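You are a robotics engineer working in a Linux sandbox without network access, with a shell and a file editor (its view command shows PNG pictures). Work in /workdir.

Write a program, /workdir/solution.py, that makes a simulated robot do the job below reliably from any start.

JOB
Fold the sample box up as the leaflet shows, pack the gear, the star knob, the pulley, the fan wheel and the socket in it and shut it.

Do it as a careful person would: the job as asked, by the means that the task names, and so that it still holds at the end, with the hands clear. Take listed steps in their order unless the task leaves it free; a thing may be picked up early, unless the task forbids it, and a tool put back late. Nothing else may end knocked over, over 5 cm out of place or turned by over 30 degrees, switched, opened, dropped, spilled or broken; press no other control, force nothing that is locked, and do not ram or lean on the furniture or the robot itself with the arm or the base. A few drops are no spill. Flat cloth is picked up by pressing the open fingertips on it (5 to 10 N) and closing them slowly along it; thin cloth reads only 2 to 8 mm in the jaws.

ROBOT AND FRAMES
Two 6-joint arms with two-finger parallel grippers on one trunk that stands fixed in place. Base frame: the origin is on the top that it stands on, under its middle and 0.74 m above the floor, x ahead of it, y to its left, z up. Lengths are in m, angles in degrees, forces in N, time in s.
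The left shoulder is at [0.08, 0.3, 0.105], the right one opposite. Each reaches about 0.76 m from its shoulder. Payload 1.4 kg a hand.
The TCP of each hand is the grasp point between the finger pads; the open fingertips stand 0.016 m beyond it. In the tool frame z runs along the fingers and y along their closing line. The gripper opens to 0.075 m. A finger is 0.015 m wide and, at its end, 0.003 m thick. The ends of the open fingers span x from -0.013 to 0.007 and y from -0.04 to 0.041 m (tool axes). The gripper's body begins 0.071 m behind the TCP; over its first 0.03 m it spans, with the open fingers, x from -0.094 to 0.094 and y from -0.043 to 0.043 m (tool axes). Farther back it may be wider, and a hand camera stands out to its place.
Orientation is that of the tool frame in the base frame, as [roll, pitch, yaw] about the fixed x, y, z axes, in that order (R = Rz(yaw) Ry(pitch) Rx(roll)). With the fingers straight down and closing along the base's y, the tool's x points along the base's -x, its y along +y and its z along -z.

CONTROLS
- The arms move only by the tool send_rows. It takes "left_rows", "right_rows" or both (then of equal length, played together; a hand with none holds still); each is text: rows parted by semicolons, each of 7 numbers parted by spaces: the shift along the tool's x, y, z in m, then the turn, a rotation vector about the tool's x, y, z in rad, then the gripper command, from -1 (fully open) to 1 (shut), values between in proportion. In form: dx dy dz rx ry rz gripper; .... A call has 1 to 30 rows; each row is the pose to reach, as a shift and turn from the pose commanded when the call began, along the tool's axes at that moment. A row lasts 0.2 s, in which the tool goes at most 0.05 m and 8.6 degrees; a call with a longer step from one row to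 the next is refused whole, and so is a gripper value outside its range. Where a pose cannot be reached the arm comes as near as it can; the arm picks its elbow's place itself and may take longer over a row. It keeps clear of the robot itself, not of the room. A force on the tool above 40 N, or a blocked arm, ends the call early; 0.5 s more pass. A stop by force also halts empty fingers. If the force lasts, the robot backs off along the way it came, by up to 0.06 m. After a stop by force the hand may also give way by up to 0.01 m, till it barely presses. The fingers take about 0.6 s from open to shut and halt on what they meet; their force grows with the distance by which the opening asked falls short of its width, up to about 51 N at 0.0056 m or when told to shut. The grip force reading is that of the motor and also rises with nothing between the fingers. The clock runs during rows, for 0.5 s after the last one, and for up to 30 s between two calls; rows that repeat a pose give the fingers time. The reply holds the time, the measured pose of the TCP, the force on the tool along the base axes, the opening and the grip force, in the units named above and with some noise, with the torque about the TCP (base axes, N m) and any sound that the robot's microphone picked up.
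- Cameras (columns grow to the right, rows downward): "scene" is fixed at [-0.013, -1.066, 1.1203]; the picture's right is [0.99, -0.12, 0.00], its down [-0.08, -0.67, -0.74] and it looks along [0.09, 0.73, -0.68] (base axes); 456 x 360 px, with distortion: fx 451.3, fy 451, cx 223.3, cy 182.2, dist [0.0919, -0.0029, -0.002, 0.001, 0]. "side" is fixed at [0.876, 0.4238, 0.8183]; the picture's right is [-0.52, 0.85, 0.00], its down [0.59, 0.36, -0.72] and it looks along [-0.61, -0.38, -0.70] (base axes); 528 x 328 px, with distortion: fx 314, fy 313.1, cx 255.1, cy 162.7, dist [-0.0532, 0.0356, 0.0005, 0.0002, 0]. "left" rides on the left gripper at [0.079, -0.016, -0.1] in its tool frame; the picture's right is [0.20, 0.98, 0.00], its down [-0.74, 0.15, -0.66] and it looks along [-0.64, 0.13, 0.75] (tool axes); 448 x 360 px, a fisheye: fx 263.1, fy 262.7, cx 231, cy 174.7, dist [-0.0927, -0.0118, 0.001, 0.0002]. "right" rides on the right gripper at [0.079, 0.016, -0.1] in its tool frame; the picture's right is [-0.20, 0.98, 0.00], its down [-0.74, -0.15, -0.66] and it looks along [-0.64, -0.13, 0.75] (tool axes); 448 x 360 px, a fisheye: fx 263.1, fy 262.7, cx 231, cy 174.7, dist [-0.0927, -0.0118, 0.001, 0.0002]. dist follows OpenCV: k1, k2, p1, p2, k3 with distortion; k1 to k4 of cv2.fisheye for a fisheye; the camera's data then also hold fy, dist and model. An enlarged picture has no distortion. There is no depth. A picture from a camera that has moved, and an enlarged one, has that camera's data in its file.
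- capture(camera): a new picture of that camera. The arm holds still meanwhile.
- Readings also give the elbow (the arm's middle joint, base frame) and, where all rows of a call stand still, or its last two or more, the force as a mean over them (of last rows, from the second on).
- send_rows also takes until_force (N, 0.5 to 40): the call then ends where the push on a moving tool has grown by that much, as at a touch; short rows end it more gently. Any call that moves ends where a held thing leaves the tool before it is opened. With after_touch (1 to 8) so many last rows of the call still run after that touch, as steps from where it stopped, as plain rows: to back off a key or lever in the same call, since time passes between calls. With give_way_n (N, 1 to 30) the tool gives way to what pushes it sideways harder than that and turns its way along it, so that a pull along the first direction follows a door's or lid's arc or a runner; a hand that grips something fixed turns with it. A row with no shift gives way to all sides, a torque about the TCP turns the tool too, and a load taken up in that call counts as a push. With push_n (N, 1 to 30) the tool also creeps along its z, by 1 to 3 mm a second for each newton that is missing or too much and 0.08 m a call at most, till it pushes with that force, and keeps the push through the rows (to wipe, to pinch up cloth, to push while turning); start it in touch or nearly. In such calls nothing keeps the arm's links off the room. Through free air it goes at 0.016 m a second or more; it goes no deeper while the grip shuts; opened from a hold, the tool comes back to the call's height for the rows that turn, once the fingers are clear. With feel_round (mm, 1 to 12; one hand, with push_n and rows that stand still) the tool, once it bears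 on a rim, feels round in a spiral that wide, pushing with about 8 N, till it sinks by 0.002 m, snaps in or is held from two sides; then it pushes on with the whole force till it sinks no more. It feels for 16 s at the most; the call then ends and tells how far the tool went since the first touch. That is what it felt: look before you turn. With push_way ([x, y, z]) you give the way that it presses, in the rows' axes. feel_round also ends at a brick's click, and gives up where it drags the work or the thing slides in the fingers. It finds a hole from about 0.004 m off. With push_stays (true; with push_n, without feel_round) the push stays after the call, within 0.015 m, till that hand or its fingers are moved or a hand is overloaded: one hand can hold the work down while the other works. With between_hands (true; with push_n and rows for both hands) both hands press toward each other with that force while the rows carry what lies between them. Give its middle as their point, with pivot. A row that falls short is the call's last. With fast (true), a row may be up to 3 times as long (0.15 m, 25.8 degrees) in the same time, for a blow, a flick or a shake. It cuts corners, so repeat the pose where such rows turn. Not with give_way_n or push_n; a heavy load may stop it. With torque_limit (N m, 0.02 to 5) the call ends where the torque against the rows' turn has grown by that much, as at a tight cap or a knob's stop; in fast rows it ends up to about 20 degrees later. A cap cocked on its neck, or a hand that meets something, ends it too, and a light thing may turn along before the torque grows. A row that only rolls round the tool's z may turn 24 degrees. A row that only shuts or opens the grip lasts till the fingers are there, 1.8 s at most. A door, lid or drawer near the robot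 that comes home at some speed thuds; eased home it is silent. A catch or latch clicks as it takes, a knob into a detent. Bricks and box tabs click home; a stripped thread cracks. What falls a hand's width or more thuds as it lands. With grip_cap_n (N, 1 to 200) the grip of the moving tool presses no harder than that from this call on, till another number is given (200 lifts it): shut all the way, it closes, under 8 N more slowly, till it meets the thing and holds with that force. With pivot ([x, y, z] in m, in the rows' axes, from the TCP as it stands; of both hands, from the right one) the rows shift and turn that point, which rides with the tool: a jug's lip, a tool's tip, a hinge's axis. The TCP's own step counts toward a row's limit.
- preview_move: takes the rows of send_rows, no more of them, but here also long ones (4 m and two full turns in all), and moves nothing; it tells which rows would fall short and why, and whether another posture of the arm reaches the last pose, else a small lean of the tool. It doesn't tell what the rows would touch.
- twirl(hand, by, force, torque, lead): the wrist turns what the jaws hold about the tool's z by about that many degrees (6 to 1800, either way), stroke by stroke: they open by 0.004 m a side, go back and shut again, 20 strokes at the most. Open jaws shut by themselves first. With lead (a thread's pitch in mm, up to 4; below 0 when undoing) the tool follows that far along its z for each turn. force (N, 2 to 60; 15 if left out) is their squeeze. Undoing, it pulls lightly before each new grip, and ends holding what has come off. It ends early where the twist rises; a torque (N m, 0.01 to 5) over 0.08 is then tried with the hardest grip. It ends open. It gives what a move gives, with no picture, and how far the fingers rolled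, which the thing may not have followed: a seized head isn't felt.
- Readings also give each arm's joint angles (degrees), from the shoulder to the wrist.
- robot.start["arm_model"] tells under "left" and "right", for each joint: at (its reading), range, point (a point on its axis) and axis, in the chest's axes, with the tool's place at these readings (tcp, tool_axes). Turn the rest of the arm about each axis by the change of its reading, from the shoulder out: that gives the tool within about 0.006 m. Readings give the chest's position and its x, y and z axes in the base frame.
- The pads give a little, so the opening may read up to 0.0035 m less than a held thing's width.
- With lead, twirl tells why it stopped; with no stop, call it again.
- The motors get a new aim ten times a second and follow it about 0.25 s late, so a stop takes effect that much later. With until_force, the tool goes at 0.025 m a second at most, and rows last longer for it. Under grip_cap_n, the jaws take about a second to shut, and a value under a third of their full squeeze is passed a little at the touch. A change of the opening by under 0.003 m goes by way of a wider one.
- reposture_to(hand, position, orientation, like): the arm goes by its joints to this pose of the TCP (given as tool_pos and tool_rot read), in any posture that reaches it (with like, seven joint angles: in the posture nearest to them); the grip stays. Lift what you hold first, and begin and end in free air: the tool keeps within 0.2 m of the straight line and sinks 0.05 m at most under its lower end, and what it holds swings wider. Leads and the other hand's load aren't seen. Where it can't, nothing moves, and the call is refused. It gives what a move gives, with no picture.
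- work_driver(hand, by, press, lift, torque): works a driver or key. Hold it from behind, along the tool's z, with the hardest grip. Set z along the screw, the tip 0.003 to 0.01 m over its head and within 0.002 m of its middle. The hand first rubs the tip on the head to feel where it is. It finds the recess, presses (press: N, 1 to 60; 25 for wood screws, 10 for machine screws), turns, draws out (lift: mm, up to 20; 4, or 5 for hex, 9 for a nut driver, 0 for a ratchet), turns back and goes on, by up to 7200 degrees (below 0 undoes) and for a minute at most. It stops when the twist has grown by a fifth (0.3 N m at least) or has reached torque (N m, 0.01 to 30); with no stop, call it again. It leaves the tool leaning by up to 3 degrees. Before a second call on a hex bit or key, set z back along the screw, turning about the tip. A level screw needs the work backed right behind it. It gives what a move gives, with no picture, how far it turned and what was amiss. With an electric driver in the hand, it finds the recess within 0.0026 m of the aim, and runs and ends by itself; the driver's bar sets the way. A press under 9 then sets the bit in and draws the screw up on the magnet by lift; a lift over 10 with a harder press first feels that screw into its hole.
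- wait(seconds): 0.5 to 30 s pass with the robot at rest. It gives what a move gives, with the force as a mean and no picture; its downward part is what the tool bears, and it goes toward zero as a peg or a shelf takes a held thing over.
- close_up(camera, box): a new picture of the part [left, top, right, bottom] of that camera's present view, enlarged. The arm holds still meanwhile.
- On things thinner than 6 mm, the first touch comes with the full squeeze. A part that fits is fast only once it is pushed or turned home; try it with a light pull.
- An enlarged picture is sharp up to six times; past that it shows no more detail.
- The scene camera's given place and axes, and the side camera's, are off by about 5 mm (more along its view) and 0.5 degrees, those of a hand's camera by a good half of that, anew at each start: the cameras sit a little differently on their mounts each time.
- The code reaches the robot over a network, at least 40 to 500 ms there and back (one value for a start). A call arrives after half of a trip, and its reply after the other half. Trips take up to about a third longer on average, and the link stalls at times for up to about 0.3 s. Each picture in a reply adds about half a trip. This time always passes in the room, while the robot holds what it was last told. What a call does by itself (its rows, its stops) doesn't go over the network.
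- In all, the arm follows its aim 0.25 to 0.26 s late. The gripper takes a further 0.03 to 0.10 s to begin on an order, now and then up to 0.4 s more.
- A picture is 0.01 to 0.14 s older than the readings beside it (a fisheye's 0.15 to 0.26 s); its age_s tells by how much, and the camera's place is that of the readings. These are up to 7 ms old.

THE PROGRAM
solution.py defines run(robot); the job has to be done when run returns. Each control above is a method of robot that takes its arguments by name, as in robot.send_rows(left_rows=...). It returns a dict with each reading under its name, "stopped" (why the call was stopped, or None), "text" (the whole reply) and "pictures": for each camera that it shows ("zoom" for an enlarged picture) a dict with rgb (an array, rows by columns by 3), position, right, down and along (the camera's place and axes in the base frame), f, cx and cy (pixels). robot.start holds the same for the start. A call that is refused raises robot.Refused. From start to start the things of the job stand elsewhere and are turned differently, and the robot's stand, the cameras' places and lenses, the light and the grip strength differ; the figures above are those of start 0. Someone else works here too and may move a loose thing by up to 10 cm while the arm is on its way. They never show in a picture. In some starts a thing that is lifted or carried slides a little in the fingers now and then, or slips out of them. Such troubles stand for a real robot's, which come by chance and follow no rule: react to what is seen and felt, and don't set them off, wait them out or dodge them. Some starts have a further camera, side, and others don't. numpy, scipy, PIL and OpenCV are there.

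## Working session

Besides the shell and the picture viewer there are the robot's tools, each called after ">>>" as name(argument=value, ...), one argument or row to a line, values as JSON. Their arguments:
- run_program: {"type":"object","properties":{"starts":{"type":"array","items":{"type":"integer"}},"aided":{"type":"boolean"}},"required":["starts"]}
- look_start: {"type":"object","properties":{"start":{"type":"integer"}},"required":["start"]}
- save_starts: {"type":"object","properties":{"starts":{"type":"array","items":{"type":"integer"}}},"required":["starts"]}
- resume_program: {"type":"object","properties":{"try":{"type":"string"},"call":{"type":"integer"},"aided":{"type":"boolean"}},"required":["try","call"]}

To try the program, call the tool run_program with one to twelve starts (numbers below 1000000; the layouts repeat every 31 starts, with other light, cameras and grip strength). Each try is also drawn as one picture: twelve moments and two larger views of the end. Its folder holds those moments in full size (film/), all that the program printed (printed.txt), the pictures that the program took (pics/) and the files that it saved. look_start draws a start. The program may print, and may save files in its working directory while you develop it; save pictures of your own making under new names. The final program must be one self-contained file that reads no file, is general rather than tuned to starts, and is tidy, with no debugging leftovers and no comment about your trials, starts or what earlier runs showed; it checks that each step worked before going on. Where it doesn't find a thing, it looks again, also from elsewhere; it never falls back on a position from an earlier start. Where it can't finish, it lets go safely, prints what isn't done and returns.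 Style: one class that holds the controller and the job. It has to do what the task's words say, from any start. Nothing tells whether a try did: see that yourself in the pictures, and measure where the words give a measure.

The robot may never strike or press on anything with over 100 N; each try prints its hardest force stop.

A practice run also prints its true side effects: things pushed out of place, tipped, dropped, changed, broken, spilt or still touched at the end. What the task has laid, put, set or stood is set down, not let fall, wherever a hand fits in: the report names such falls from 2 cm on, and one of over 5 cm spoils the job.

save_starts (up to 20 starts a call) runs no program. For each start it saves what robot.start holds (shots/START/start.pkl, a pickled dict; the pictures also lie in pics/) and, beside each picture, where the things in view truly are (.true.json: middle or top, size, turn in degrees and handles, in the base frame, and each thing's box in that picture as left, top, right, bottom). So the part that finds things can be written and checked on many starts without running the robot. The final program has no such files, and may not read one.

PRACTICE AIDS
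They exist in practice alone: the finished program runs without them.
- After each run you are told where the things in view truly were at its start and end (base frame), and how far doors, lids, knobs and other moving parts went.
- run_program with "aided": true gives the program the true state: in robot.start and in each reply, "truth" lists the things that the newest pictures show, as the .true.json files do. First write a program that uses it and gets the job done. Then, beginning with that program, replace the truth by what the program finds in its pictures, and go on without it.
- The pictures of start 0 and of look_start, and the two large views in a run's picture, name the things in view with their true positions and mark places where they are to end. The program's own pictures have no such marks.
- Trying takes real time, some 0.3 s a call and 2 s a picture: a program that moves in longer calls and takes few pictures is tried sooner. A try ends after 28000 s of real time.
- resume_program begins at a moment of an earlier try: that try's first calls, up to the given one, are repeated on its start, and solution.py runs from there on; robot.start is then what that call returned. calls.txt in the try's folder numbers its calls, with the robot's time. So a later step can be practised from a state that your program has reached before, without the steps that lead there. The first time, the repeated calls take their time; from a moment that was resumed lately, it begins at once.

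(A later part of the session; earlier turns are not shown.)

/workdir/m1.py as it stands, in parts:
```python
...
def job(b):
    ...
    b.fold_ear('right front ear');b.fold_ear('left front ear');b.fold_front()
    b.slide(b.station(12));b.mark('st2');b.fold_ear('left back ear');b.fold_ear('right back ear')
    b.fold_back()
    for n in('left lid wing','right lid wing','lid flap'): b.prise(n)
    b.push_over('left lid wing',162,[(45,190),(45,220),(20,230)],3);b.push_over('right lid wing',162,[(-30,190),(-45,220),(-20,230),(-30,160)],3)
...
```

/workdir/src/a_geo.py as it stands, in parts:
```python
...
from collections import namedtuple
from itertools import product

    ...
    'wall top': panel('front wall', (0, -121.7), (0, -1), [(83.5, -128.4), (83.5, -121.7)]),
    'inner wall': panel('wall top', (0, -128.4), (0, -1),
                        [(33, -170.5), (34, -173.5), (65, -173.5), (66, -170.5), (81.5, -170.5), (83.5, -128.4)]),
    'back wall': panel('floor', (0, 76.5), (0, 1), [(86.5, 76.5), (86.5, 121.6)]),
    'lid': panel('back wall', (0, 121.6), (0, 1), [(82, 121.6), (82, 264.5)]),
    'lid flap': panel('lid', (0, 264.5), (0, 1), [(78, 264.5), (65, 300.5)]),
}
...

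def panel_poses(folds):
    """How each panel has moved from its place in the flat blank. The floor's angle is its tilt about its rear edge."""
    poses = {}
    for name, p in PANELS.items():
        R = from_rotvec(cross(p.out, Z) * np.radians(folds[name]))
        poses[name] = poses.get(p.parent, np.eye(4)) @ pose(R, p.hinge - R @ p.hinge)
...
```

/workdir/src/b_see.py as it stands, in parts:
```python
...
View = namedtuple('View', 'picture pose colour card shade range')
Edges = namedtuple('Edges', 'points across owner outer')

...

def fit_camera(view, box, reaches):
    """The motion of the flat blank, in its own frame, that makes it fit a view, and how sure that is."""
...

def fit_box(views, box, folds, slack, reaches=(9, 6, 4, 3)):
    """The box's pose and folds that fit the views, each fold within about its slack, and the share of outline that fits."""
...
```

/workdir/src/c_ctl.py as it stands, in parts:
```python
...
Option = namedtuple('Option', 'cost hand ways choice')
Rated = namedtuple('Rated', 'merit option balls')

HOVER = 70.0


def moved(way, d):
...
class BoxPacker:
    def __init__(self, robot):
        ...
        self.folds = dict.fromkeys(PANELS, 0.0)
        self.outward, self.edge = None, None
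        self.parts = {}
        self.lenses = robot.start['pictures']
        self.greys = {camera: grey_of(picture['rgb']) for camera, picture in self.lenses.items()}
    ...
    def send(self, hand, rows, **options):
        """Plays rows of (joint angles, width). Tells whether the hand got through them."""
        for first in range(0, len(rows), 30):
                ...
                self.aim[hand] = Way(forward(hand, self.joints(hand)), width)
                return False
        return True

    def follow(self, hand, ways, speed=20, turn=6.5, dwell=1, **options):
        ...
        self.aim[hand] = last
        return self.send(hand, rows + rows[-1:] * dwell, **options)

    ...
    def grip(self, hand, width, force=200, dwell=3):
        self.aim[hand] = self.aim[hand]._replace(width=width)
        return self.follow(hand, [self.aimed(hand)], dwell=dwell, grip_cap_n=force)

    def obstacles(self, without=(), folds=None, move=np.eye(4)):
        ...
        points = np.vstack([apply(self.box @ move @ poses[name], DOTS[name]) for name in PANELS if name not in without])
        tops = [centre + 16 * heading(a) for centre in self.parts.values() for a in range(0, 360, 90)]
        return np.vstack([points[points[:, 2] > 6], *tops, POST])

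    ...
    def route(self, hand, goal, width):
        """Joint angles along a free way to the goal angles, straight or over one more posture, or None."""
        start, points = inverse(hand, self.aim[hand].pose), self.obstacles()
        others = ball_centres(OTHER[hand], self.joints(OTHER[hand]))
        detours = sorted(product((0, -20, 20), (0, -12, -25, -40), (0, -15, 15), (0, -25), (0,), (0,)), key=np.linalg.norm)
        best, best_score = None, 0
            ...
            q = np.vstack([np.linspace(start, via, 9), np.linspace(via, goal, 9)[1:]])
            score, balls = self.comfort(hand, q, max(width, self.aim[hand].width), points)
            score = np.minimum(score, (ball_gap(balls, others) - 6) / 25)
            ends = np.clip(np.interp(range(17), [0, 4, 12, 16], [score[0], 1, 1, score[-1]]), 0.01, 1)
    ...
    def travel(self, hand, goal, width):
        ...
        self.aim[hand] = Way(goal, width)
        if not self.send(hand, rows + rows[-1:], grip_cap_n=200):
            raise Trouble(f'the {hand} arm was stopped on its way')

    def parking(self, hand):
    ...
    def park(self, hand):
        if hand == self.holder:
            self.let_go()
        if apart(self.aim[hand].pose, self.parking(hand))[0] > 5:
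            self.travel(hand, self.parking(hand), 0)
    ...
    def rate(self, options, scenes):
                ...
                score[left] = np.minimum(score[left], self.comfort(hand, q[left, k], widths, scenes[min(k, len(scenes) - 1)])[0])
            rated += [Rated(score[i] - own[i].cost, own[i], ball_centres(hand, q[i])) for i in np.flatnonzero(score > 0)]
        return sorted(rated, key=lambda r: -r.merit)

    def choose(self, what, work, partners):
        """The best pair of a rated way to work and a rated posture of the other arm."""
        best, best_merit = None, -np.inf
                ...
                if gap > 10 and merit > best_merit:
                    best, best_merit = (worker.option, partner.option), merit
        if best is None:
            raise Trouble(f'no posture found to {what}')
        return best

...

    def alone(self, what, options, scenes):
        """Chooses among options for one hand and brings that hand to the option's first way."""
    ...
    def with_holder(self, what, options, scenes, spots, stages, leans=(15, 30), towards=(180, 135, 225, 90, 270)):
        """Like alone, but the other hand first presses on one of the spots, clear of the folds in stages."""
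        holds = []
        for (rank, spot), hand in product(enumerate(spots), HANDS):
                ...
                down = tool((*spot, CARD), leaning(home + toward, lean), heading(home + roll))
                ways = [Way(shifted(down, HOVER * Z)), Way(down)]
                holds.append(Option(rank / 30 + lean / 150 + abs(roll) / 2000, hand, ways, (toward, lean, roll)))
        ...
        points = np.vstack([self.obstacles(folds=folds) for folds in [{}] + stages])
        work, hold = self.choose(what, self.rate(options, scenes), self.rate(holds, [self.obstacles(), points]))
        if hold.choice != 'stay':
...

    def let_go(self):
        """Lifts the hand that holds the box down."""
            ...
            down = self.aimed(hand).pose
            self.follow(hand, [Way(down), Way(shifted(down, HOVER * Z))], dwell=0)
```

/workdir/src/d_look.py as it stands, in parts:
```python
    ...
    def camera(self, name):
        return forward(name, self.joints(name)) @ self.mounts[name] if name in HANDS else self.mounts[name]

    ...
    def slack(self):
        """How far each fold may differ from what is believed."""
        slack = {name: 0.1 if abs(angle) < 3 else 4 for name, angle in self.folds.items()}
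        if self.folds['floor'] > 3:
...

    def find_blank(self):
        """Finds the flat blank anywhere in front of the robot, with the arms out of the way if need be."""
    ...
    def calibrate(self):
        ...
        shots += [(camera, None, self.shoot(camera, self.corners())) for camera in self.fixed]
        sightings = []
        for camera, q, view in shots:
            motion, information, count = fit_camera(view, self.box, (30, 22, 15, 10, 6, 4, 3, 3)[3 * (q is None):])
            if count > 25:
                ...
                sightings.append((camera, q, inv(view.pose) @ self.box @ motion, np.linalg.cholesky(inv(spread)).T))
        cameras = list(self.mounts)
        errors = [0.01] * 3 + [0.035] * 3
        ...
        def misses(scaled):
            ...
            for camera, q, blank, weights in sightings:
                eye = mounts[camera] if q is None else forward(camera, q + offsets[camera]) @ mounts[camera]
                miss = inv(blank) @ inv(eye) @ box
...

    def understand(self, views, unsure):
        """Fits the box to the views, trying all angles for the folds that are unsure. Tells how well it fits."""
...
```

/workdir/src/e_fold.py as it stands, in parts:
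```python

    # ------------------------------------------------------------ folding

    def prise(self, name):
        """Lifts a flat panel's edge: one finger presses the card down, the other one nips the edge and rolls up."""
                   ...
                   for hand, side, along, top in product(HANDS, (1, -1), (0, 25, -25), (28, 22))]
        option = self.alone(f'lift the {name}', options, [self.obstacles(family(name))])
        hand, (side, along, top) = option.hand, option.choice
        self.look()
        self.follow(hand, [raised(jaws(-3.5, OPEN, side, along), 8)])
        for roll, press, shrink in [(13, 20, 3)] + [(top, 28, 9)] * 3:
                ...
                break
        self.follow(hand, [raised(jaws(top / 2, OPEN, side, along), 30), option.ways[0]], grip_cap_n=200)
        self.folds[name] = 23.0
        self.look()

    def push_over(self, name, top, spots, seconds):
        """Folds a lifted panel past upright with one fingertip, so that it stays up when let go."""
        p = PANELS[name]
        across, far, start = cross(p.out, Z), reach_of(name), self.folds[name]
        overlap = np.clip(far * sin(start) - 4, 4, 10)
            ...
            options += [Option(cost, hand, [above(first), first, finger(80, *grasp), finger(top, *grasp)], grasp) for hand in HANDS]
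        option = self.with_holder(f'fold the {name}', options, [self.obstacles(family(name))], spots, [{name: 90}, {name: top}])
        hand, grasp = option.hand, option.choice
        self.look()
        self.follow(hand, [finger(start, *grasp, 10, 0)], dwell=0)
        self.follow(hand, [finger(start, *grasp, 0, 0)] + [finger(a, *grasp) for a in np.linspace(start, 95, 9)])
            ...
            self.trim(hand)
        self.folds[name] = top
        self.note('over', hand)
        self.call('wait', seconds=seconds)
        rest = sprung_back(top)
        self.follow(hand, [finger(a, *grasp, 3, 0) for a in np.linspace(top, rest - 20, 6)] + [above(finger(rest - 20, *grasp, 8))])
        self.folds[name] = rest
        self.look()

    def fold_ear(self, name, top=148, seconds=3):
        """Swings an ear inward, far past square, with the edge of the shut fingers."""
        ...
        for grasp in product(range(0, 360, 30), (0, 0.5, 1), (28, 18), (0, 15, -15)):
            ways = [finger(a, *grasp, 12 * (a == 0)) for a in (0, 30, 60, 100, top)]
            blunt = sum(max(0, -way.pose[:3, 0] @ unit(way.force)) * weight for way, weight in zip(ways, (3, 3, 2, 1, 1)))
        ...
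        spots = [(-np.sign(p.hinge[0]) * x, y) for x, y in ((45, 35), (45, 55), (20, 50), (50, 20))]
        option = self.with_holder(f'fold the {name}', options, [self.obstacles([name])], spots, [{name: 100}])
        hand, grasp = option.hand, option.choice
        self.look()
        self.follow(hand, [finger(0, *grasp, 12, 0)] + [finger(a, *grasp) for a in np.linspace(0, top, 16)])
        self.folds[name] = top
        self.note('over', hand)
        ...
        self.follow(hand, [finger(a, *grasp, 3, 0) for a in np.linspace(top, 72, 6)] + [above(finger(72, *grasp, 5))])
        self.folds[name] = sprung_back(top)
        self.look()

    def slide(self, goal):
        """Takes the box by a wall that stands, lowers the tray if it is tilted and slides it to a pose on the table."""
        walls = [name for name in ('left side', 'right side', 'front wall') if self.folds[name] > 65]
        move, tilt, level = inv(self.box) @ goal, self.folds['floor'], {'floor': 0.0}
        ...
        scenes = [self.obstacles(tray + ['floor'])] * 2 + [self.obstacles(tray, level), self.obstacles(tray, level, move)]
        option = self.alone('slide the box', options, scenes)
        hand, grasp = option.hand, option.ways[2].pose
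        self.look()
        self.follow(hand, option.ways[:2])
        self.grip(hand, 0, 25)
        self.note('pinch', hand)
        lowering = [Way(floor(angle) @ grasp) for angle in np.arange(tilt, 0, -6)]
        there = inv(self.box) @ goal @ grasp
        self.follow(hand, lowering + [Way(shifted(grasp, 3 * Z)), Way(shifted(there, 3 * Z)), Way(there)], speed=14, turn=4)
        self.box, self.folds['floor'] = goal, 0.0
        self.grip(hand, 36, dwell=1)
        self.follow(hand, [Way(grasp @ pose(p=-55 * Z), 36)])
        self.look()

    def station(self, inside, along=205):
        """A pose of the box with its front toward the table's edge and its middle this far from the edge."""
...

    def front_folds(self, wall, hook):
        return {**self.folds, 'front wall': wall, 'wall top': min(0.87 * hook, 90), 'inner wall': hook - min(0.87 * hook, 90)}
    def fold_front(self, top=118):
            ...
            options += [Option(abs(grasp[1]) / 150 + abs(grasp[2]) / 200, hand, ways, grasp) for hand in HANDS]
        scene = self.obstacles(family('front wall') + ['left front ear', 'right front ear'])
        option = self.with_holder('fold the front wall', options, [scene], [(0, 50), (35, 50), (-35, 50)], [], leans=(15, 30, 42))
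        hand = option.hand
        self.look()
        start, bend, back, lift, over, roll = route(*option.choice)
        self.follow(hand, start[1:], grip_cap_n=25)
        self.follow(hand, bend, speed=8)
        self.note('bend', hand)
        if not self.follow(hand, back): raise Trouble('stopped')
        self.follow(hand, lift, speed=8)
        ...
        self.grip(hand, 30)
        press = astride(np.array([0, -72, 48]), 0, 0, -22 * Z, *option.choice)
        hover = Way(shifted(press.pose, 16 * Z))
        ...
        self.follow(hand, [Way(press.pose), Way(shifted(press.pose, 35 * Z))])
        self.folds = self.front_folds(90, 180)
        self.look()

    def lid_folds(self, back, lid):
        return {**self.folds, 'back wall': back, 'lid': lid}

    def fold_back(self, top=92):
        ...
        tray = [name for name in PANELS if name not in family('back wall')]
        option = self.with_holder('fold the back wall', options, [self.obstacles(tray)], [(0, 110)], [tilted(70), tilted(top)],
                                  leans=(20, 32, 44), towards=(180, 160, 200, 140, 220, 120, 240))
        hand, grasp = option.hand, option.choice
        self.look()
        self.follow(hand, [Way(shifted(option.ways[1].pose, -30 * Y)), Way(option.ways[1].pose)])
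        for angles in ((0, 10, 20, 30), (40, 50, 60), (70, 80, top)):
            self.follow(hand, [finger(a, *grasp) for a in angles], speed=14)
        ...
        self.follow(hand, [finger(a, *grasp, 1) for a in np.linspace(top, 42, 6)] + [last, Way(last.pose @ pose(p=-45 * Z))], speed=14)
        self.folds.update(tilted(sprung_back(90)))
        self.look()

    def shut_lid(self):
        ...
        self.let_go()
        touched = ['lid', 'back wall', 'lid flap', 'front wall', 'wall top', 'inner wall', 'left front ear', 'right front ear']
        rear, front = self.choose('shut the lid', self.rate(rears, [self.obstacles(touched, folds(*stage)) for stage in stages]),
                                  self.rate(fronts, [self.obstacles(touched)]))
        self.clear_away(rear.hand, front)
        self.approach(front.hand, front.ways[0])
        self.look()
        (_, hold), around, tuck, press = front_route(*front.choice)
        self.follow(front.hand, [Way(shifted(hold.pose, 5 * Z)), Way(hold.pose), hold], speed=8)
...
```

View /workdir/v/a.png

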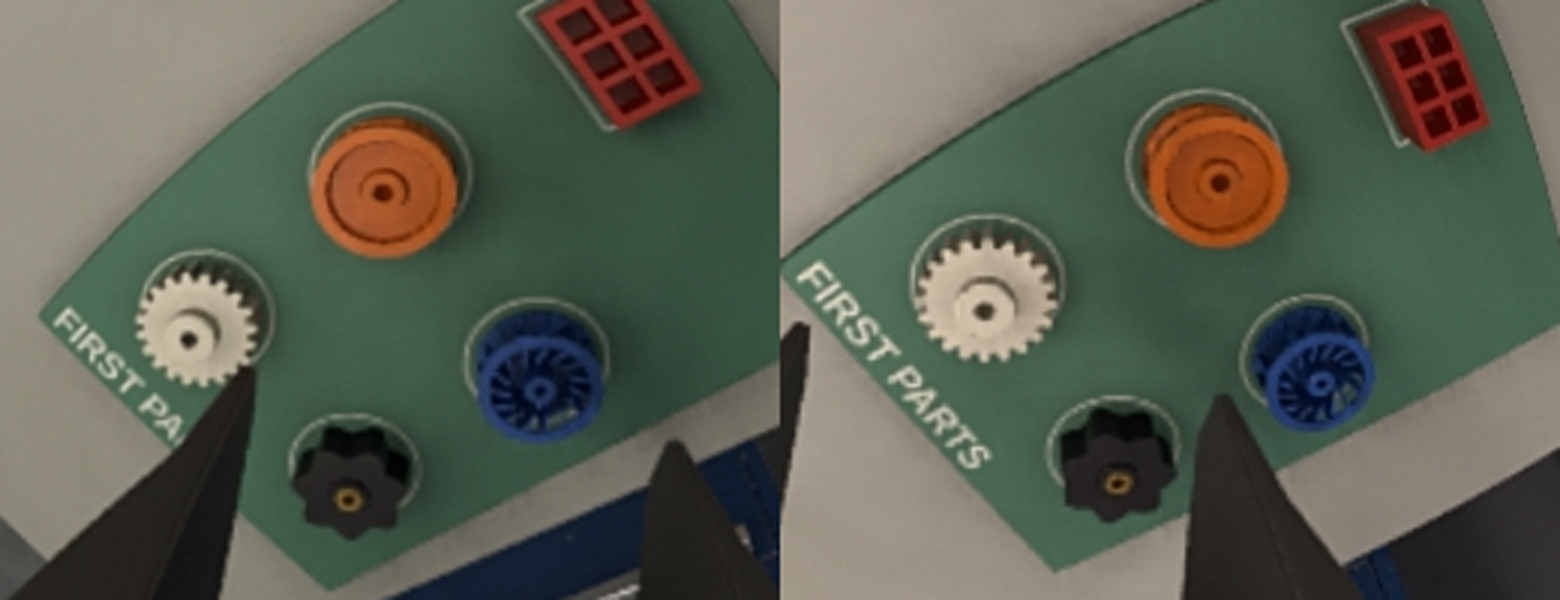

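```bash
cd /workdir && cp -r src src_v1 && python3 - <<'EOF'
def sub(s,a,b,n=1):
    assert s.count(a)>=1,a
    return s.replace(a,b) if n==0 else s.replace(a,b,n)
# ---------------- controller
p='src/c_ctl.py';s=open(p).read()
s=sub(s,"""Rated = namedtuple('Rated', 'merit option balls')
""","""Rated = namedtuple('Rated', 'merit option balls')
Plan = namedtuple('Plan', 'merit work hold result')
Task = namedtuple('Task', 'what step done')
Part = namedtuple('Part', 'place yaw')
""")
s=sub(s,"""        self.parts = {}
""","""        self.board = None
        self.parts = {}
        self.load = None
        self.locked = set()
        self.whim = 0.0
        self.dice = np.random.default_rng(0)
""")
s=sub(s,'''"""Plays rows of (joint angles, width). Tells whether the hand got through them."""''','''"""Plays rows of (joint angles, width)."""''')
s=sub(s,"""                return False
        return True
""","""                if 'until_force' in options:
                    return
                raise Trouble(f'the {hand} arm was stopped: {reply["stopped"] or "out of reach"}')
""")
s=sub(s,"        return self.send(hand, rows + rows[-1:] * dwell, **options)","        self.send(hand, rows + rows[-1:] * dwell, **options)")
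s=sub(s,"        return self.follow(hand, [self.aimed(hand)], dwell=dwell, grip_cap_n=force)","        self.follow(hand, [self.aimed(hand)], dwell=dwell, grip_cap_n=force)")
s=sub(s,"""        tops = [centre + 16 * heading(a) for centre in self.parts.values() for a in range(0, 360, 90)]
""","""        tops = [part.place + 18 * heading(a) + PART_HEIGHT * Z for name, part in self.parts.items()
                if name not in without and name != self.load for a in range(0, 360, 45)]
""")
s=sub(s,"""        start, points = inverse(hand, self.aim[hand].pose), self.obstacles()
""","""        start, points = inverse(hand, self.aim[hand].pose), self.obstacles()
        width = max(width, self.width(hand))
""")
s=sub(s,"""            score, balls = self.comfort(hand, q, max(width, self.aim[hand].width), points)
""","""            score, balls = self.comfort(hand, q, width, points)
            if self.load:
                score = np.minimum(score, (cdist(forward(hand, q)[:, :3, 3] + 12 * Z, points).min(1) - 24) / 12)
""")
s=sub(s,"""        if not self.send(hand, rows + rows[-1:], grip_cap_n=200):
            raise Trouble(f'the {hand} arm was stopped on its way')
""","""        self.send(hand, rows + rows[-1:], grip_cap_n=CARRY_GRIP if self.load else 200)
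""")
s=sub(s,"HOVER = 70.0\n","HOVER = 70.0\nCARRY_GRIP = 22\n")
s=sub(s,"""            rated += [Rated(score[i] - own[i].cost, own[i], ball_centres(hand, q[i])) for i in np.flatnonzero(score > 0)]
""","""            merit = score - [option.cost for option in own] + self.whim * self.dice.uniform(-1, 1, len(own))
            rated += [Rated(merit[i], own[i], ball_centres(hand, q[i])) for i in np.flatnonzero(score > 0)]
""")
s=sub(s,'''    def choose(self, what, work, partners):
        """The best pair of a rated way to work and a rated posture of the other arm."""''','''    def paired(self, work, partners, result):
        """The plan with the best pair of a rated way to work and a rated posture of the other arm."""''')
s=sub(s,"best, best_merit = (worker.option, partner.option), merit","best, best_merit = Plan(min(worker.merit, partner.merit + 0.2), worker.option, partner.option, result), merit")
s=sub(s,"raise Trouble(f'no posture found to {what}')\n        return best","raise Trouble('no posture was found for the arms')\n        return best")
a=s.index('    def alone(');b=s.index('        holds = []')
s=s[:a]+'''    def alone(self, options, scenes, result):
        """The plan with the best of the options for one hand."""
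        rated = self.rate(options, scenes)
        if not rated:
            raise Trouble('no posture was found for the arm')
        return Plan(rated[0].merit, rated[0].option, None, result)

    def with_holder(self, options, scenes, result, spots, stages, leans=(15, 30), towards=(180, 135, 225, 90, 270)):
        """Like alone, but the other hand presses on one of the spots, clear of the folds in stages."""
'''+s[b:]
s=sub(s,"ways = [Way(shifted(down, HOVER * Z)), Way(down)]","ways = [Way(shifted(down, HOVER * Z)), Way(down, 0, -18 * Z)]")
a=s.index("        work, hold = self.choose(what");b=s.index('    def let_go')
s=s[:a]+'''        return self.paired(self.rate(options, scenes), self.rate(holds, [self.obstacles(), points]), result)

    def take_up(self, plan):
        """Sets the holding hand down and brings the working hand to its first way, checking that the box has stayed."""
        work, hold, planned = plan.work, plan.hold, self.box

        def arrive(option):
            self.approach(option.hand, option.ways[0])
            self.look()
            if np.abs(apply(inv(planned) @ self.box, PANELS['floor'].outline) - PANELS['floor'].outline).max() > 14:
                raise Trouble('the box has been moved')

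        if hold is None:
            self.let_go()
            self.clear_away(OTHER[work.hand], work)
        elif hold.choice != 'stay':
            self.let_go()
            self.clear_away(work.hand, hold)
            arrive(hold)
            down = hold.ways[1]
            self.holder = hold.hand
            self.follow(hold.hand, [Way(shifted(down.pose, height * Z)) for height in (6, 5, 0)] + [down])
        arrive(work)

'''+s[b:]
s=sub(s,"""            self.follow(hand, [Way(down), Way(shifted(down, HOVER * Z))], dwell=0)
""","""            self.follow(hand, [Way(down), Way(shifted(down, HOVER * Z))], dwell=0)

    def back_off(self):
        \"\"\"Takes both hands out of the work, from wherever they are.\"\"\"
        for hand in sorted(HANDS, key=lambda hand: hand == self.holder):
            if hand == self.holder:
                self.let_go()
            elif self.comfort(hand, self.joints(hand)[None], self.width(hand), self.obstacles())[0] < 1 or self.tip(hand)[2, 3] < 55:
                here, width = self.tip(hand), min(OPEN, self.width(hand) + 10) * (self.width(hand) > 1)
                self.aim[hand] = self.aim[hand]._replace(width=width)
                back = here @ pose(p=-35 * Z)
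                up = shifted(back, max(0, HOVER - back[2, 3]) * Z)
                self.follow(hand, [Way(here, width), Way(here, width), Way(back, width), Way(up, width)], speed=12)
        self.load = None
""")
open(p,'w').write(s)

# ---------------- folding
p='src/e_fold.py';s=open(p).read()
s=sub(s,"""    # ------------------------------------------------------------ folding
""","""    # ------------------------------------------------------------ folding
    # A step first yields its plan, without moving. Resumed with the hands in place, it does the work.
""")
s=sub(s,"""        option = self.alone(f'lift the {name}', options, [self.obstacles(family(name))])
        hand, (side, along, top) = option.hand, option.choice
        self.look()
""","""        plan = self.alone(options, [self.obstacles(family(name))], {name: 23.0})
        yield plan
        hand, (side, along, top) = plan.work.hand, plan.work.choice
""")
s=sub(s,"""option.ways[0]], grip_cap_n=200)
        self.folds[name] = 23.0
        self.look()
""","""plan.work.ways[0]], grip_cap_n=200)
""")
s=sub(s,"""    def push_over(self, name, top, spots, seconds):
        \"\"\"Folds a lifted panel past upright with one fingertip, so that it stays up when let go.\"\"\"
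        p = PANELS[name]
""","""    def push_over(self, name, top, seconds):
        \"\"\"Folds a lifted panel past upright with one fingertip, so that it stays up when let go.\"\"\"
        p = PANELS[name]
""")
s=sub(s,"""        option = self.with_holder(f'fold the {name}', options, [self.obstacles(family(name))], spots, [{name: 90}, {name: top}])
        hand, grasp = option.hand, option.choice
        self.look()
""","""        middle = np.array([0, 195 if p.parent == 'lid' else 0, 0])
        spots = [(middle - p.out * back + across * along)[:2] for back, along in ((40, 0), (40, 30), (40, -30), (20, 35), (20, -35))]
        rest = sprung_back(top)
        plan = self.with_holder(options, [self.obstacles(family(name))], {name: rest}, spots, [{name: 90}, {name: top}])
        yield plan
        hand, grasp = plan.work.hand, plan.work.choice
""")
s=sub(s,"""        rest = sprung_back(top)
        self.follow(hand, [finger(a, *grasp, 3, 0) for a in np.linspace(top, rest - 20, 6)] + [above(finger(rest - 20, *grasp, 8))])
        self.folds[name] = rest
        self.look()
""","""        self.follow(hand, [finger(a, *grasp, 3, 0) for a in np.linspace(top, rest - 20, 6)] + [above(finger(rest - 20, *grasp, 8))])

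    def stand_up(self, name, top, seconds):
        return self.prise(name) if self.folds[name] < LIFTED else self.push_over(name, top, seconds)
""")
s=sub(s,"        self.folds[name] = top\n","",0)
s=sub(s,"""            ways = [finger(a, *grasp, 12 * (a == 0)) for a in (0, 30, 60, 100, top)]""","""            ways = [finger(start, *grasp, 12)] + [finger(max(a, start), *grasp) for a in (30, 60, 100, top)]""")
s=sub(s,"""        poses = {}

        def finger(angle, turn""","""        start, poses = max(0, self.folds[name] - 6), {}

        def finger(angle, turn""")
s=sub(s,"""        option = self.with_holder(f'fold the {name}', options, [self.obstacles([name])], spots, [{name: 100}])
        hand, grasp = option.hand, option.choice
        self.look()
        self.follow(hand, [finger(0, *grasp, 12, 0)] + [finger(a, *grasp) for a in np.linspace(0, top, 16)])
""","""        plan = self.with_holder(options, [self.obstacles([name])], {name: sprung_back(top)}, spots, [{name: 100}])
        yield plan
        hand, grasp = plan.work.hand, plan.work.choice
        poses.clear()
        self.follow(hand, [finger(start, *grasp, 12, 0)] + [finger(a, *grasp) for a in np.linspace(start, top, 16)])
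""")
s=sub(s,"""        self.folds[name] = sprung_back(top)
        self.look()
""","")
s=sub(s,"""        option = self.alone('slide the box', options, scenes)
        hand, grasp = option.hand, option.ways[2].pose
        self.look()
        self.follow(hand, option.ways[:2])
        self.grip(hand, 0, 25)
        self.note('pinch', hand)
""","""        plan = self.alone(options, scenes, {})
        yield plan
        hand, grasp, tilt = plan.work.hand, plan.work.ways[2].pose, self.folds['floor']
        self.follow(hand, [plan.work.ways[0], Way(floor(tilt) @ grasp, 36)])
        self.grip(hand, 0, 25)
        self.note('pinch', hand)
        if self.width(hand) < 0.7:
            raise Trouble('the wall was missed')
""")
s=sub(s,"""        self.follow(hand, [Way(grasp @ pose(p=-55 * Z), 36)])
        self.look()
""","""        self.follow(hand, [Way(grasp @ pose(p=-55 * Z), 36)])
""")
a=s.index('    def station(');b=s.index('    def front_folds')
s=s[:a]+s[b:]
s=sub(s,"""        option = self.with_holder('fold the front wall', options, [scene], [(0, 50), (35, 50), (-35, 50)], [], leans=(15, 30, 42))
        hand = option.hand
        self.look()
        start, bend, back, lift, over, roll = route(*option.choice)
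""","""        plan = self.with_holder(options, [scene], dict.fromkeys(TRAY, 90.0), [(0, 50), (35, 50), (-35, 50)], [], leans=(15, 30, 42))
        yield plan
        hand, grasp = plan.work.hand, plan.work.choice
        start, bend, back, lift, over, roll = route(*grasp)
""")
s=sub(s,"        if not self.follow(hand, back): raise Trouble('stopped')","        self.follow(hand, back)")
s=sub(s,"-22 * Z, *option.choice)","-22 * Z, *grasp)")
s=sub(s,"""        self.folds = self.front_folds(90, 180)
        self.look()

    def lid_folds(self, back, lid):
        return {**self.folds, 'back wall': back, 'lid': lid}
""","""        self.locked = set(TRAY)
""")
s=sub(s,"""        option = self.with_holder('fold the back wall', options, [self.obstacles(tray)], [(0, 110)], [tilted(70), tilted(top)],
                                  leans=(20, 32, 44), towards=(180, 160, 200, 140, 220, 120, 240))
        hand, grasp = option.hand, option.choice
        self.look()
        self.follow(hand, [Way(shifted(option.ways[1].pose, -30 * Y)), Way(option.ways[1].pose)])
""","""        plan = self.with_holder(options, [self.obstacles(tray)], tilted(40.0), [(0, 110)], [tilted(70), tilted(top)],
                                leans=(20, 32, 44), towards=(180, 160, 200, 140, 220, 120, 240))
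        yield plan
        hand, grasp = plan.work.hand, plan.work.choice
        self.follow(hand, [Way(shifted(plan.work.ways[1].pose, -30 * Y)), Way(plan.work.ways[1].pose)])
""")
s=sub(s,"""        self.folds.update(tilted(sprung_back(90)))
        self.look()
""","")
a=s.index("        self.let_go()\n        touched");b=s.index("        self.follow(rear.hand, start[1:] + rise, speed=14)")
s=s[:a]+"""        touched = ['lid', 'back wall', 'lid flap', 'front wall', 'wall top', 'inner wall', 'left front ear', 'right front ear']
        plan = self.paired(self.rate(rears, [self.obstacles(touched, folds(*stage)) for stage in stages]),
                           self.rate(fronts, [self.obstacles(touched)]), folds(88.0, 92.0, 88.0))
        yield plan
        rear, front = plan.work, plan.hold
        (_, hold), around, tuck, press = front_route(*front.choice)
        start, rise, over, clasp = rear_route(*rear.choice)
"""+s[b:]
s=sub(s,"""        self.folds.update(folds(90, 90, 90))
        self.look()
""","")
s=sub(s,"        self.mark('clasped')\n","")
open(p,'w').write(s)

p='src/a_geo.py';s=open(p).read()
s=sub(s,"""def panel_poses(folds):""","""TRAY = ['left side', 'right side', 'left front ear', 'right front ear', 'front wall', 'wall top', 'inner wall']
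LIFTED = 12

# Where each part goes in the box.
SPOTS = {'gear': (-46, 33), 'star knob': (46, 33), 'pulley': (-46, -29), 'fan wheel': (46, -29), 'socket': (0, 2)}
PART_HEIGHT, BOARD_HEIGHT = 18.0, 8.0


def panel_poses(folds):""")
s=sub(s,"from itertools import product","from copy import copy\nfrom itertools import product")
open(p,'w').write(s)

p='src/b_see.py';s=open(p).read()
s+='''

def find_board(views):
    """The corners of the green board, or None."""
    grid = ground_grid((330, 100), 600, 3, BOARD_HEIGHT)
    greens = [seen(view, np.float32(view.colour[..., 1] - view.colour[..., ::2].max(-1) > 0.06)
                   * (view.colour[..., 1] - view.colour[..., 0] > 0.22), grid) for view in views]
    green = cv2.morphologyEx(np.uint8(mean_of(greens) > 0.5), cv2.MORPH_OPEN, np.ones((3, 3)))
    count, labels, stats, _ = cv2.connectedComponentsWithStats(cv2.dilate(green, np.ones((9, 9))))
    if count < 2 or stats[1:, 4].max() < 1500:
        return None
    points = grid[(labels == 1 + stats[1:, 4].argmax()) & (green > 0)]
    return cv2.boxPoints(cv2.minAreaRect(np.float32(points[:, :2])))


def mean_of(images):
    """The mean of the images where they have values; 0 where none has."""
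    return np.nansum(images, 0) / np.maximum(1, np.isfinite(images).sum(0))


def likeness(view, name):
    """An image that is higher by about 1 on a part than around it."""
    red, green, blue = np.moveaxis(view.colour, -1, 0)
    tint = np.ptp(view.colour, axis=-1)
    if name == 'gear':
        return 1.4 * view.shade - tint
    if name == 'star knob':
        return -0.7 * view.shade - 1.5 * tint
    if name == 'pulley':
        return ramp(red - green, 0.33, 0.45) * ramp(green - blue, 0.2, 0.3)
    if name == 'socket':
        return ramp(red - green, 0.4, 0.75) * ramp(green - blue, 0.35, 0.2)
    return ramp(blue - green, 0.15, 0.35)


def find_part(views, name, middle, radius, spacing):
    """The likeliest place of a part near a middle (at its height), the bearing of its length, and how clearly it shows."""
    grid = ground_grid(middle, radius + 40, spacing, middle[2] + PART_HEIGHT * (0.4 if name in ('gear', 'star knob') else 0.5))
    images, scores = [seen(view, likeness(view, name), grid) for view in views], []

    def patch_mean(image, size):
        disc = cv2.getStructuringElement(cv2.MORPH_ELLIPSE, (2 * round(size / spacing) + 1,) * 2).astype(np.float32)
        total, count = (cv2.filter2D(np.float32(part), -1, disc, borderType=cv2.BORDER_CONSTANT)
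                        for part in (np.nan_to_num(image), np.isfinite(image)))
        return np.where(count > 0.8 * disc.sum(), total / np.maximum(count, 1), np.nan)

    for image in images:
        ring = [np.roll(patch_mean(image, 5), np.int32(np.round(30 / spacing * heading(a)[:2])), (0, 1)) for a in range(0, 360, 45)]
        ring = np.sort(np.nan_to_num(ring, nan=-np.inf), 0)
        scores.append(np.where(np.isfinite(ring[2]), patch_mean(image, 19) - ring[-2], np.nan))
    score = mean_of(scores) * (np.hypot(*np.moveaxis(grid - middle, -1, 0)[:2]) < radius)
    top = grid[np.unravel_index(score.argmax(), score.shape)]
    near = np.linalg.norm(grid - top, axis=-1) < 29
    image = mean_of(images)[near]
    weights = ramp(image, *np.percentile(image, (25, 75)) + (0, 1e-6)) > 0.5
    points = grid[near][weights | ~weights.any()][:, :2]
    return Part(np.r_[points.mean(0), middle[2]], bearing(np.linalg.eigh(np.cov(points.T))[1][:, 1])), score.max()
'''
s=sub(s,"Edges = namedtuple","Part = namedtuple('Part', 'place yaw')\nEdges = namedtuple")
open(p,'w').write(s)
p='src/c_ctl.py';s=open(p).read();s=sub(s,"Part = namedtuple('Part', 'place yaw')\n","");open(p,'w').write(s)

p='src/d_look.py';s=open(p).read()
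s=sub(s,"slack = {name: 0.1 if abs(angle) < 3 else 4 for name, angle in self.folds.items()}","slack = {name: 0.1 if abs(angle) < 3 or name in self.locked else 3 for name, angle in self.folds.items()}")
a=s.index('    def find_blank');b=s.index('        sightings = []')
s=s[:a]+'''    def survey(self):
        """Finds the flat blank and calibrates on it, then finds the table's edge, the board and the parts."""
        views = [self.view_of(camera, self.lenses[camera]) for camera in self.fixed]
        for _ in range(3):
            self.box = likely_poses(views, self.folds, (270, 0), 280, np.arange(0, 360, 4))[0]
            shots = self.photograph_blank()
            views = [view for _, _, view in shots]
            self.box = likely_poses(views, self.folds, (270, 0), 280, np.arange(0, 360, 4))[0]
            if self.calibrate(shots):
                break
            views = [self.shoot(camera) for camera in self.fixed]
        else:
            raise Trouble('the flat box was not found')
        views = [view._replace(pose=self.eye(camera, q, self.offsets, self.mounts)) for camera, q, view in shots]
        self.outward, self.edge = find_table_edge(views, self.box)
        self.board = find_board(views)
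        if self.board is None:
            raise Trouble('the board with the parts was not found')
        middle = np.r_[self.board.mean(0), BOARD_HEIGHT]
        views = [self.look_at(middle)] + [self.shoot(camera, np.c_[self.board, np.zeros(4)]) for camera in self.fixed]
        self.board = find_board(views)
        self.parts = {name: find_part(views, name, middle, 150, 2)[0] for name in SPOTS}

    def viewpoint(self, hand, target, lean, slant, roll, distance):
        """The hand's pose that shows a point past the fingers."""
        out = unit((target - FOOT[hand]) * (1, 1, 0))
        R = tool((0, 0, 0), out * lean + cross(Z, out) * slant * SIGN[hand] - Z, -out)[:3, :3] @ spin(2, np.radians(roll * SIGN[hand]))
        return pose(R, target - R @ (np.array([79, 0, -116]) + unit((-0.36, 0, 0.93)) * distance))

    def look_at(self, target, distance=320):
        """A view of a point of the base frame from the hand that gets there best."""
        options = [Option(lean / 3 + abs(roll) / 300 + np.linalg.norm(target - FOOT[hand]) / 1000, hand,
                          [Way(inv(self.box) @ self.viewpoint(hand, target, lean, 0, roll, distance), OPEN)], None)
                   for hand, lean, roll in product(HANDS, (0, 0.25, 0.5, 0.8), (0, 45, -45, 90, -90))]
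        option = self.alone(options, [self.obstacles()], {}).work
        self.let_go()
        self.clear_away(OTHER[option.hand], option)
        self.approach(option.hand, option.ways[0])
        return self.shoot(option.hand)

    def photograph_blank(self):
        """Shots (camera, its arm's joint readings, view) of the flat blank from many postures."""
        shots, target = [], apply(self.box, (0, -10, 0))
        for hand in HANDS:
            self.park(OTHER[hand])
            for posture in ((0.1, -0.5, -80, 260), (0, 0, -30, 230), (0.5, 0, 10, 240), (0.1, 0.5, 50, 260), (0, 0, 95, 240)):
                goal = self.viewpoint(hand, target, *posture)
                q = inverse(hand, goal)
                if self.comfort(hand, q[None], OPEN, self.obstacles())[0] > 0 and self.route(hand, q, OPEN):
                    self.travel(hand, goal, OPEN)
                    shots.append((hand, inverse(hand, self.read_pose(hand)), self.shoot(hand)))
        self.park(HANDS[-1])
        around = np.vstack([self.corners() + 40 * heading(a) for a in (0, 90, 180, 270)])
        return shots + [(camera, None, self.shoot(camera, points)) for camera in self.fixed for points in (around, None)]

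    @staticmethod
    def eye(camera, q, offsets, mounts):
        return mounts[camera] if q is None else forward(camera, q + offsets[camera]) @ mounts[camera]

    def calibrate(self, shots):
        """Fits the joints' offsets, the cameras' mounts and the blank's pose to the shots, if they agree."""
'''+s[b:]
a=s.index("            motion, information, count = fit_camera");b=s.index("        cameras = list(self.mounts)")
s=s[:a]+'''            guesses = likely_poses([view], self.folds, self.box[:3, 3], 64, bearing(self.box[:, 0]) + np.arange(-9, 10, 3))
            blank, information, count = max((fit_camera(view, guess) for guess in guesses[:2] + [self.box]), key=lambda fit: fit[2])
            if count > 25:
                spread = 4 * inv(information + np.diag(np.repeat([1e-3, 10], 3))) + np.diag(np.repeat([0.4, 0.002], 3) ** 2)
                sightings.append((camera, q, inv(view.pose) @ blank, np.linalg.cholesky(inv(spread)).T))
'''+s[b:]
a=s.index("                eye = mounts[camera] if q");b=s.index("    def understand")
s=s[:a]+'''                miss = inv(self.eye(camera, q, offsets, mounts) @ blank) @ box
                rows.append(weights @ np.r_[miss[:3, 3], to_rotvec(miss[:3, :3])])
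            return np.concatenate(rows)

        fit = least_squares(misses, np.zeros(len(doubt)))
        fit = least_squares(misses, fit.x, loss='cauchy', f_scale=2.5)
        misfits = np.linalg.norm(fit.fun[len(doubt):].reshape(-1, 6), axis=1)
        agreeing = [sighting[0] for sighting, misfit in zip(sightings, misfits) if misfit < 7]
        self.note(f'calibration {len(shots)} {misfits} prior {np.linalg.norm(fit.x):.1f}')
        if min(agreeing.count(hand) for hand in HANDS) < 3 or len(agreeing) < len(sightings) - 2 or np.abs(fit.x).max() > 5:
            return False
        self.offsets, self.box, self.mounts = unpack(fit.x * doubt)
        for hand in HANDS:
            self.aim[hand] = self.aim[hand]._replace(pose=forward(hand, inverse(hand, self.commanded[hand]) + self.offsets[hand]))
        return True

'''+s[b:]
s=sub(s,"return forward(name, self.joints(name)) @ self.mounts[name] if name in HANDS else self.mounts[name]","return self.eye(name, inverse(name, self.read_pose(name)) if name in HANDS else None, self.offsets, self.mounts)")
open(p,'w').write(s)
p='src/b_see.py';s=open(p).read()
a=s.index('def fit_camera');b=s.index('def fit_box')
s=s[:a]+'''def fit_camera(view, blank):
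    """The pose in space at which the flat blank fits a view, how sure that is, and how many edge points fit."""
    for reach in (16, 12, 9, 6, 4, 3, 3):
        edges = visible_edges(view, placed(blank, dict.fromkeys(PANELS, 0.0)))
        misses, clear = find_edges(view, edges, reach)
        points, across = apply(inv(blank), edges.points), edges.across @ blank[:3, :3]
        step, information = robust_step(np.c_[across, np.cross(points, across)], misses, clear * edges.outer,
                                        np.repeat([30, 0.15], 3) / reach, np.zeros(6), max(0.8, reach / 3))
        blank = blank @ nudge(step)
    return blank, information, (clear * edges.outer * (np.abs(misses) < 1.5)).sum()


'''+s[b:]
open(p,'w').write(s)
EOF
cat > src/f_pack.py <<'EOF'

    # ------------------------------------------------------------ packing

    def support(self, point):
        """The height of what lies under a point."""
        if np.abs(apply(inv(self.box), point)[:2]).max() < 80:
            return CARD
        return BOARD_HEIGHT * (cv2.pointPolygonTest(self.board, tuple(map(float, point[:2])), True) > 0)

    def spot_part(self, name, views, middle, radius):
        """Notes where a part is, if it shows within a radius."""
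        part, clear = find_part(views, name, middle, radius, max(1.5, radius / 90))
        if clear > (0.15 if name == 'gear' else 0.3):
            middle = np.r_[part.place[:2], self.support(part.place)]
            self.parts[name] = find_part(views, name, middle, 20, 1.5)[0]
            return True
        return False

    def seek_part(self, name):
        """Looks for a part where it was last seen, then on the board and all over the table, from ever more places."""
        last, board = self.parts[name].place, np.r_[self.board.mean(0), BOARD_HEIGHT]
        for middle in (last, board, self.box[:3, 3], (board + self.box[:3, 3]) / 2):
            if self.spot_part(name, [self.look_at(middle)], middle, 160):
                return
        for hand in HANDS:
            self.park(hand)
        if not self.spot_part(name, [self.shoot(camera) for camera in self.fixed], np.array([250, 150, 0]), 400):
            raise Trouble(f'the {name} was not found')

    def packed(self, name):
        x, y, _ = apply(inv(self.box), self.parts[name].place)
        return abs(x) < 56 and -41 < y < 46

    def pack(self, name):
        """Takes a part from where it lies and sets it down at its spot in the box."""
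        def lying():
            part = self.parts[name]
            return apply(inv(self.box), part.place), part.yaw - bearing(self.box[:, 0])

        def over(point, turn, lean, height, width):
            return Way(tool(point + (2.5 + 6 * sin(lean) + height) * Z, leaning(turn + 180, lean), heading(turn)), width)

        (place, yaw), spot = lying(), np.array([*SPOTS[name], CARD])
        size, turns = (28, yaw + np.array([0, 180])) if name == 'socket' else (39, np.arange(0, 360, 20))
        scene, leans = [self.obstacles([name])], (0, 12, 24)
        picks = self.rate([Option(abs(lean - 12) / 80, hand, [over(place, turn, lean, h, 66) for h in (58, 0)], (turn, lean))
                           for hand, turn, lean in product(HANDS, turns, leans)], scene)
        puts = self.rate([Option(0, hand, [over(spot, turn, lean, h, size + 9) for h in (58, 0)], (turn, lean))
                          for hand, turn, lean in product(HANDS, range(0, 360, 15), leans)], scene)
        pairs = [(min(pick.merit, put.merit + 0.4) + put.merit / 4 - abs((pick.option.choice[0] - put.option.choice[0] + 180) % 360 - 180) / 900,
                  pick.option, put.option)
                 for pick, put in product(picks, puts) if (pick.option.hand, pick.option.choice[1]) == (put.option.hand, put.option.choice[1])]
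        if not pairs:
            raise Trouble('no posture was found for the arm')
        merit, pick, put = max(pairs, key=lambda pair: pair[0])
        yield Plan(merit, pick, None, {})
        hand, (turn, lean), planned = pick.hand, pick.choice, self.parts[name].place
        if not self.spot_part(name, [self.shoot(hand)], planned, 30) or np.linalg.norm(self.parts[name].place - planned) > 15:
            self.seek_part(name)
            raise Trouble(f'the {name} has been moved')
        place, now = lying()
        turn += ((now - yaw + 90) % 180 - 90) * (name == 'socket')
        self.follow(hand, [over(place, turn, lean, height, 66) for height in (35, 6, 0)], speed=12)
        self.grip(hand, 0, CARRY_GRIP, dwell=4)
        self.note('picked', hand)
        self.load = name
        self.follow(hand, [over(place, turn, lean, 58, 0)], dwell=0)
        self.check_load(hand)
        self.clear_away(OTHER[hand], put)
        self.approach(hand, put.ways[0]._replace(width=0))
        self.check_load(hand)
        self.follow(hand, [over(spot, *put.choice, height, 0) for height in (8, 0.5)], speed=10)
        self.parts[name], self.load, width = Part(apply(self.box, spot), 0), None, self.width(hand) + 11
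        self.note('put', hand)
        self.grip(hand, width, CARRY_GRIP)
        self.follow(hand, [over(spot, *put.choice, height, width) for height in (20, 65)])
        if not self.spot_part(name, [self.shoot(hand)], self.parts[name].place, 30):
            self.seek_part(name)

    def check_load(self, hand):
        if self.width(hand) < 20:
            raise Trouble(f'the {self.load} is not in the hand')
EOF
cat > src/g_job.py <<'EOF'

    # ------------------------------------------------------------ the job

    def inside(self, box):
        """How far the box's middle is from the table's edge."""
        return self.edge - self.outward @ box[:3, 3]

    def askew(self, box):
        """How far the box's front is from facing the table's edge."""
        return abs(bearing(-self.outward @ box[:3, :3] @ spin(2, np.pi / 2)))

    def edge_stations(self, inside):
        """Poses with the box's front toward the table's edge, those that both arms reach best first."""
        along = cross(Z, self.outward)
        middle = self.outward * (self.edge - inside) + along * (along @ WORK_MIDDLE)
        return [flat_pose(*(middle + along * shift)[:2], bearing(along)) for shift in sorted(range(-180, 181, 30), key=abs)]

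    def table_stations(self, yaws):
        """Poses with the tray on the table."""
        shifts = sorted(product(range(-60, 61, 30), range(-90, 31, 30)), key=np.linalg.norm)
        stations = [flat_pose(*(WORK_MIDDLE[:2] + (10, -15) + shift), yaw) for shift, yaw in product(shifts, yaws)]
        return [box for box in stations if self.inside(box) > 68]

    def board_gap(self, goal):
        """How near the card comes to the board on its way to a pose."""
        poses = panel_poses({**self.folds, 'floor': 0.0})
        dots = np.vstack([apply(poses[name], DOTS[name][::3]) for name in PANELS])
        points = np.vstack([apply(blend(self.box, goal, t), dots[dots[:, 2] < 35]) for t in (0.25, 0.5, 0.75, 1)])[:, :2]
        outward = unit(self.board + np.roll(self.board, 1, 0) - 2 * self.board.mean(0))
        return (points @ outward.T - (self.board * outward).sum(1)).max(1).min()

    def rehearse(self, station, tasks):
        """The least merit of the plans that would bring the box to a station and do the tasks there."""
        trial, merit = copy(self), 1.0
        trial.folds, trial.holder = dict(self.folds), None
        try:
            if station is not self.box:
                merit = min(self.board_gap(station) / 15, next(trial.slide(station)).merit + 0.2)
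                trial.box, trial.folds['floor'], trial.parts = station, 0.0, self.parts_with_box_at(station)
            for task in tasks:
                while merit > 0 and not task.done(trial):
                    plan = next(task.step(trial))
                    merit = min(merit, plan.merit + 0.3)
                    trial.folds.update(plan.result)
                    if not plan.result:
                        break
        except Trouble:
            return 0
        return merit

    def parts_with_box_at(self, box):
        return {name: part._replace(place=apply(box @ inv(self.box), part.place)) if self.packed(name) else part
                for name, part in self.parts.items()}

    def best_station(self, stations, tasks):
        best, best_merit = None, 0
        for rank, station in enumerate(stations):
            if best_merit > 0.6 - rank / 25:
                break
            merit = self.rehearse(station, tasks)
            self.note(f'station {station[:2, 3]} {bearing(station[:, 0]):.0f} merit {merit:.2f}')
            if merit > best_merit:
                best, best_merit = station, merit
        if best is None:
            raise Trouble('no place was found to work at')
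        return best

    def perform(self, step):
        """Does one step and looks at what came of it, also when it is cut short."""
        plan = next(step)
        self.take_up(plan)
        try:
            next(step, None)
            self.folds.update(plan.result)
        except Trouble:
            self.back_off()
            raise
        finally:
            self.look(*(name for name in plan.result if name not in self.locked))

    def work_through(self, tasks, stations=lambda: [], suits=lambda: True):
        """Does tasks in turn, each till it is seen to be done, first moving the box to where they can be done."""
        settled = False
        for k, task in enumerate(tasks):
            for attempt in range(7):
                if task.done(self):
                    break
                self.whim = 0.06 * max(0, attempt - 1)
                try:
                    if not (settled and suits()) and stations():
                        station = self.best_station([self.box] * suits() + stations(), tasks[k:])
                        if station is not self.box:
                            self.perform(self.slide(station))
                        settled = True
                    if suits():
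                        self.perform(task.step(self))
                except Trouble as trouble:
                    print(f'{task.what}: {trouble}')
                    settled = False
                    self.back_off()
            if not task.done(self):
                raise Trouble(f'could not {task.what}')
            self.mark(task.what)

    def stages(self):
        """The job in the leaflet's order: tasks, the stations to do them at, and whether the box's pose suits them."""
        def lift(name):
            return Task(f'lift the {name}', lambda job: job.prise(name), lambda job: job.folds[name] >= LIFTED)

        def fold(name, top, seconds, least):
            return Task(f'fold the {name}', lambda job: job.stand_up(name, top, seconds), lambda job: job.folds[name] >= least)

        def ear(name):
            return Task(f'fold the {name}', lambda job: job.fold_ear(name), lambda job: job.folds[name] >= 72)

        def pack(name):
            return Task(f'pack the {name}', lambda job: job.pack(name), lambda job: job.packed(name))

        def at_edge(inside, leeway):
            return abs(self.inside(self.box) - inside) < leeway and self.askew(self.box) < leeway

        def on_table():
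            return self.folds['floor'] < 5 and self.inside(self.box) > 55

        sides, wings = ('left side', 'right side'), ('left lid wing', 'right lid wing')
        front = Task('fold the front wall', BoxPacker.fold_front, lambda job: job.folds['inner wall'] > 80)
        back = Task('fold the back wall', BoxPacker.fold_back, lambda job: job.folds['back wall'] > 25)
        shut = Task('shut the lid', BoxPacker.shut_lid, lambda job: job.folds['back wall'] + job.folds['lid'] > 175)
        return [([lift(name) for name in sides] + [fold(name, 140, 8, 74) for name in sides],),
                ([ear('right front ear'), ear('left front ear'), front], lambda: self.edge_stations(101), lambda: at_edge(101, 7)),
                ([ear('left back ear'), ear('right back ear'), back] + [lift(name) for name in (*wings, 'lid flap')]
                 + [fold(name, 162, 3, 84) for name in wings] + [fold('lid flap', 102, 1, 42)],
                 lambda: self.edge_stations(12), lambda: self.folds['floor'] > 25 or at_edge(15, 20)),
                ([pack(name) for name in SPOTS], lambda: self.table_stations((0, 40, 80)), on_table),
                ([shut], lambda: self.table_stations((0, -15, 15)), on_table)]

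    def do_job(self):
        try:
            self.survey()
            for stage in self.stages():
                self.work_through(*stage)
        except Trouble as trouble:
            print(f'Not finished: {trouble}.')
        self.back_off()
        for hand in HANDS:
            self.park(hand)


def run(robot):
    BoxPacker(robot).do_job()
EOF
python3 - <<'EOF'
p='/workdir/src/c_ctl.py';s=open(p).read()
s=s.replace("CARRY_GRIP = 22\n","CARRY_GRIP = 22\nWORK_MIDDLE = np.array([300.0, -10, 0])\n")
s=s.replace("self.outward, self.edge = None, None","self.outward, self.edge = X, np.inf")
open(p,'w').write(s)
p='/workdir/src/e_fold.py';s=open(p).read()
s=s.replace("        self.box, self.folds['floor'] = goal, 0.0\n","        self.parts, self.box, self.folds['floor'] = self.parts_with_box_at(goal), goal, 0.0\n")
open(p,'w').write(s)
EOF
sh mk.sh; python3 -c "import core"
```

```text
(no output)
```

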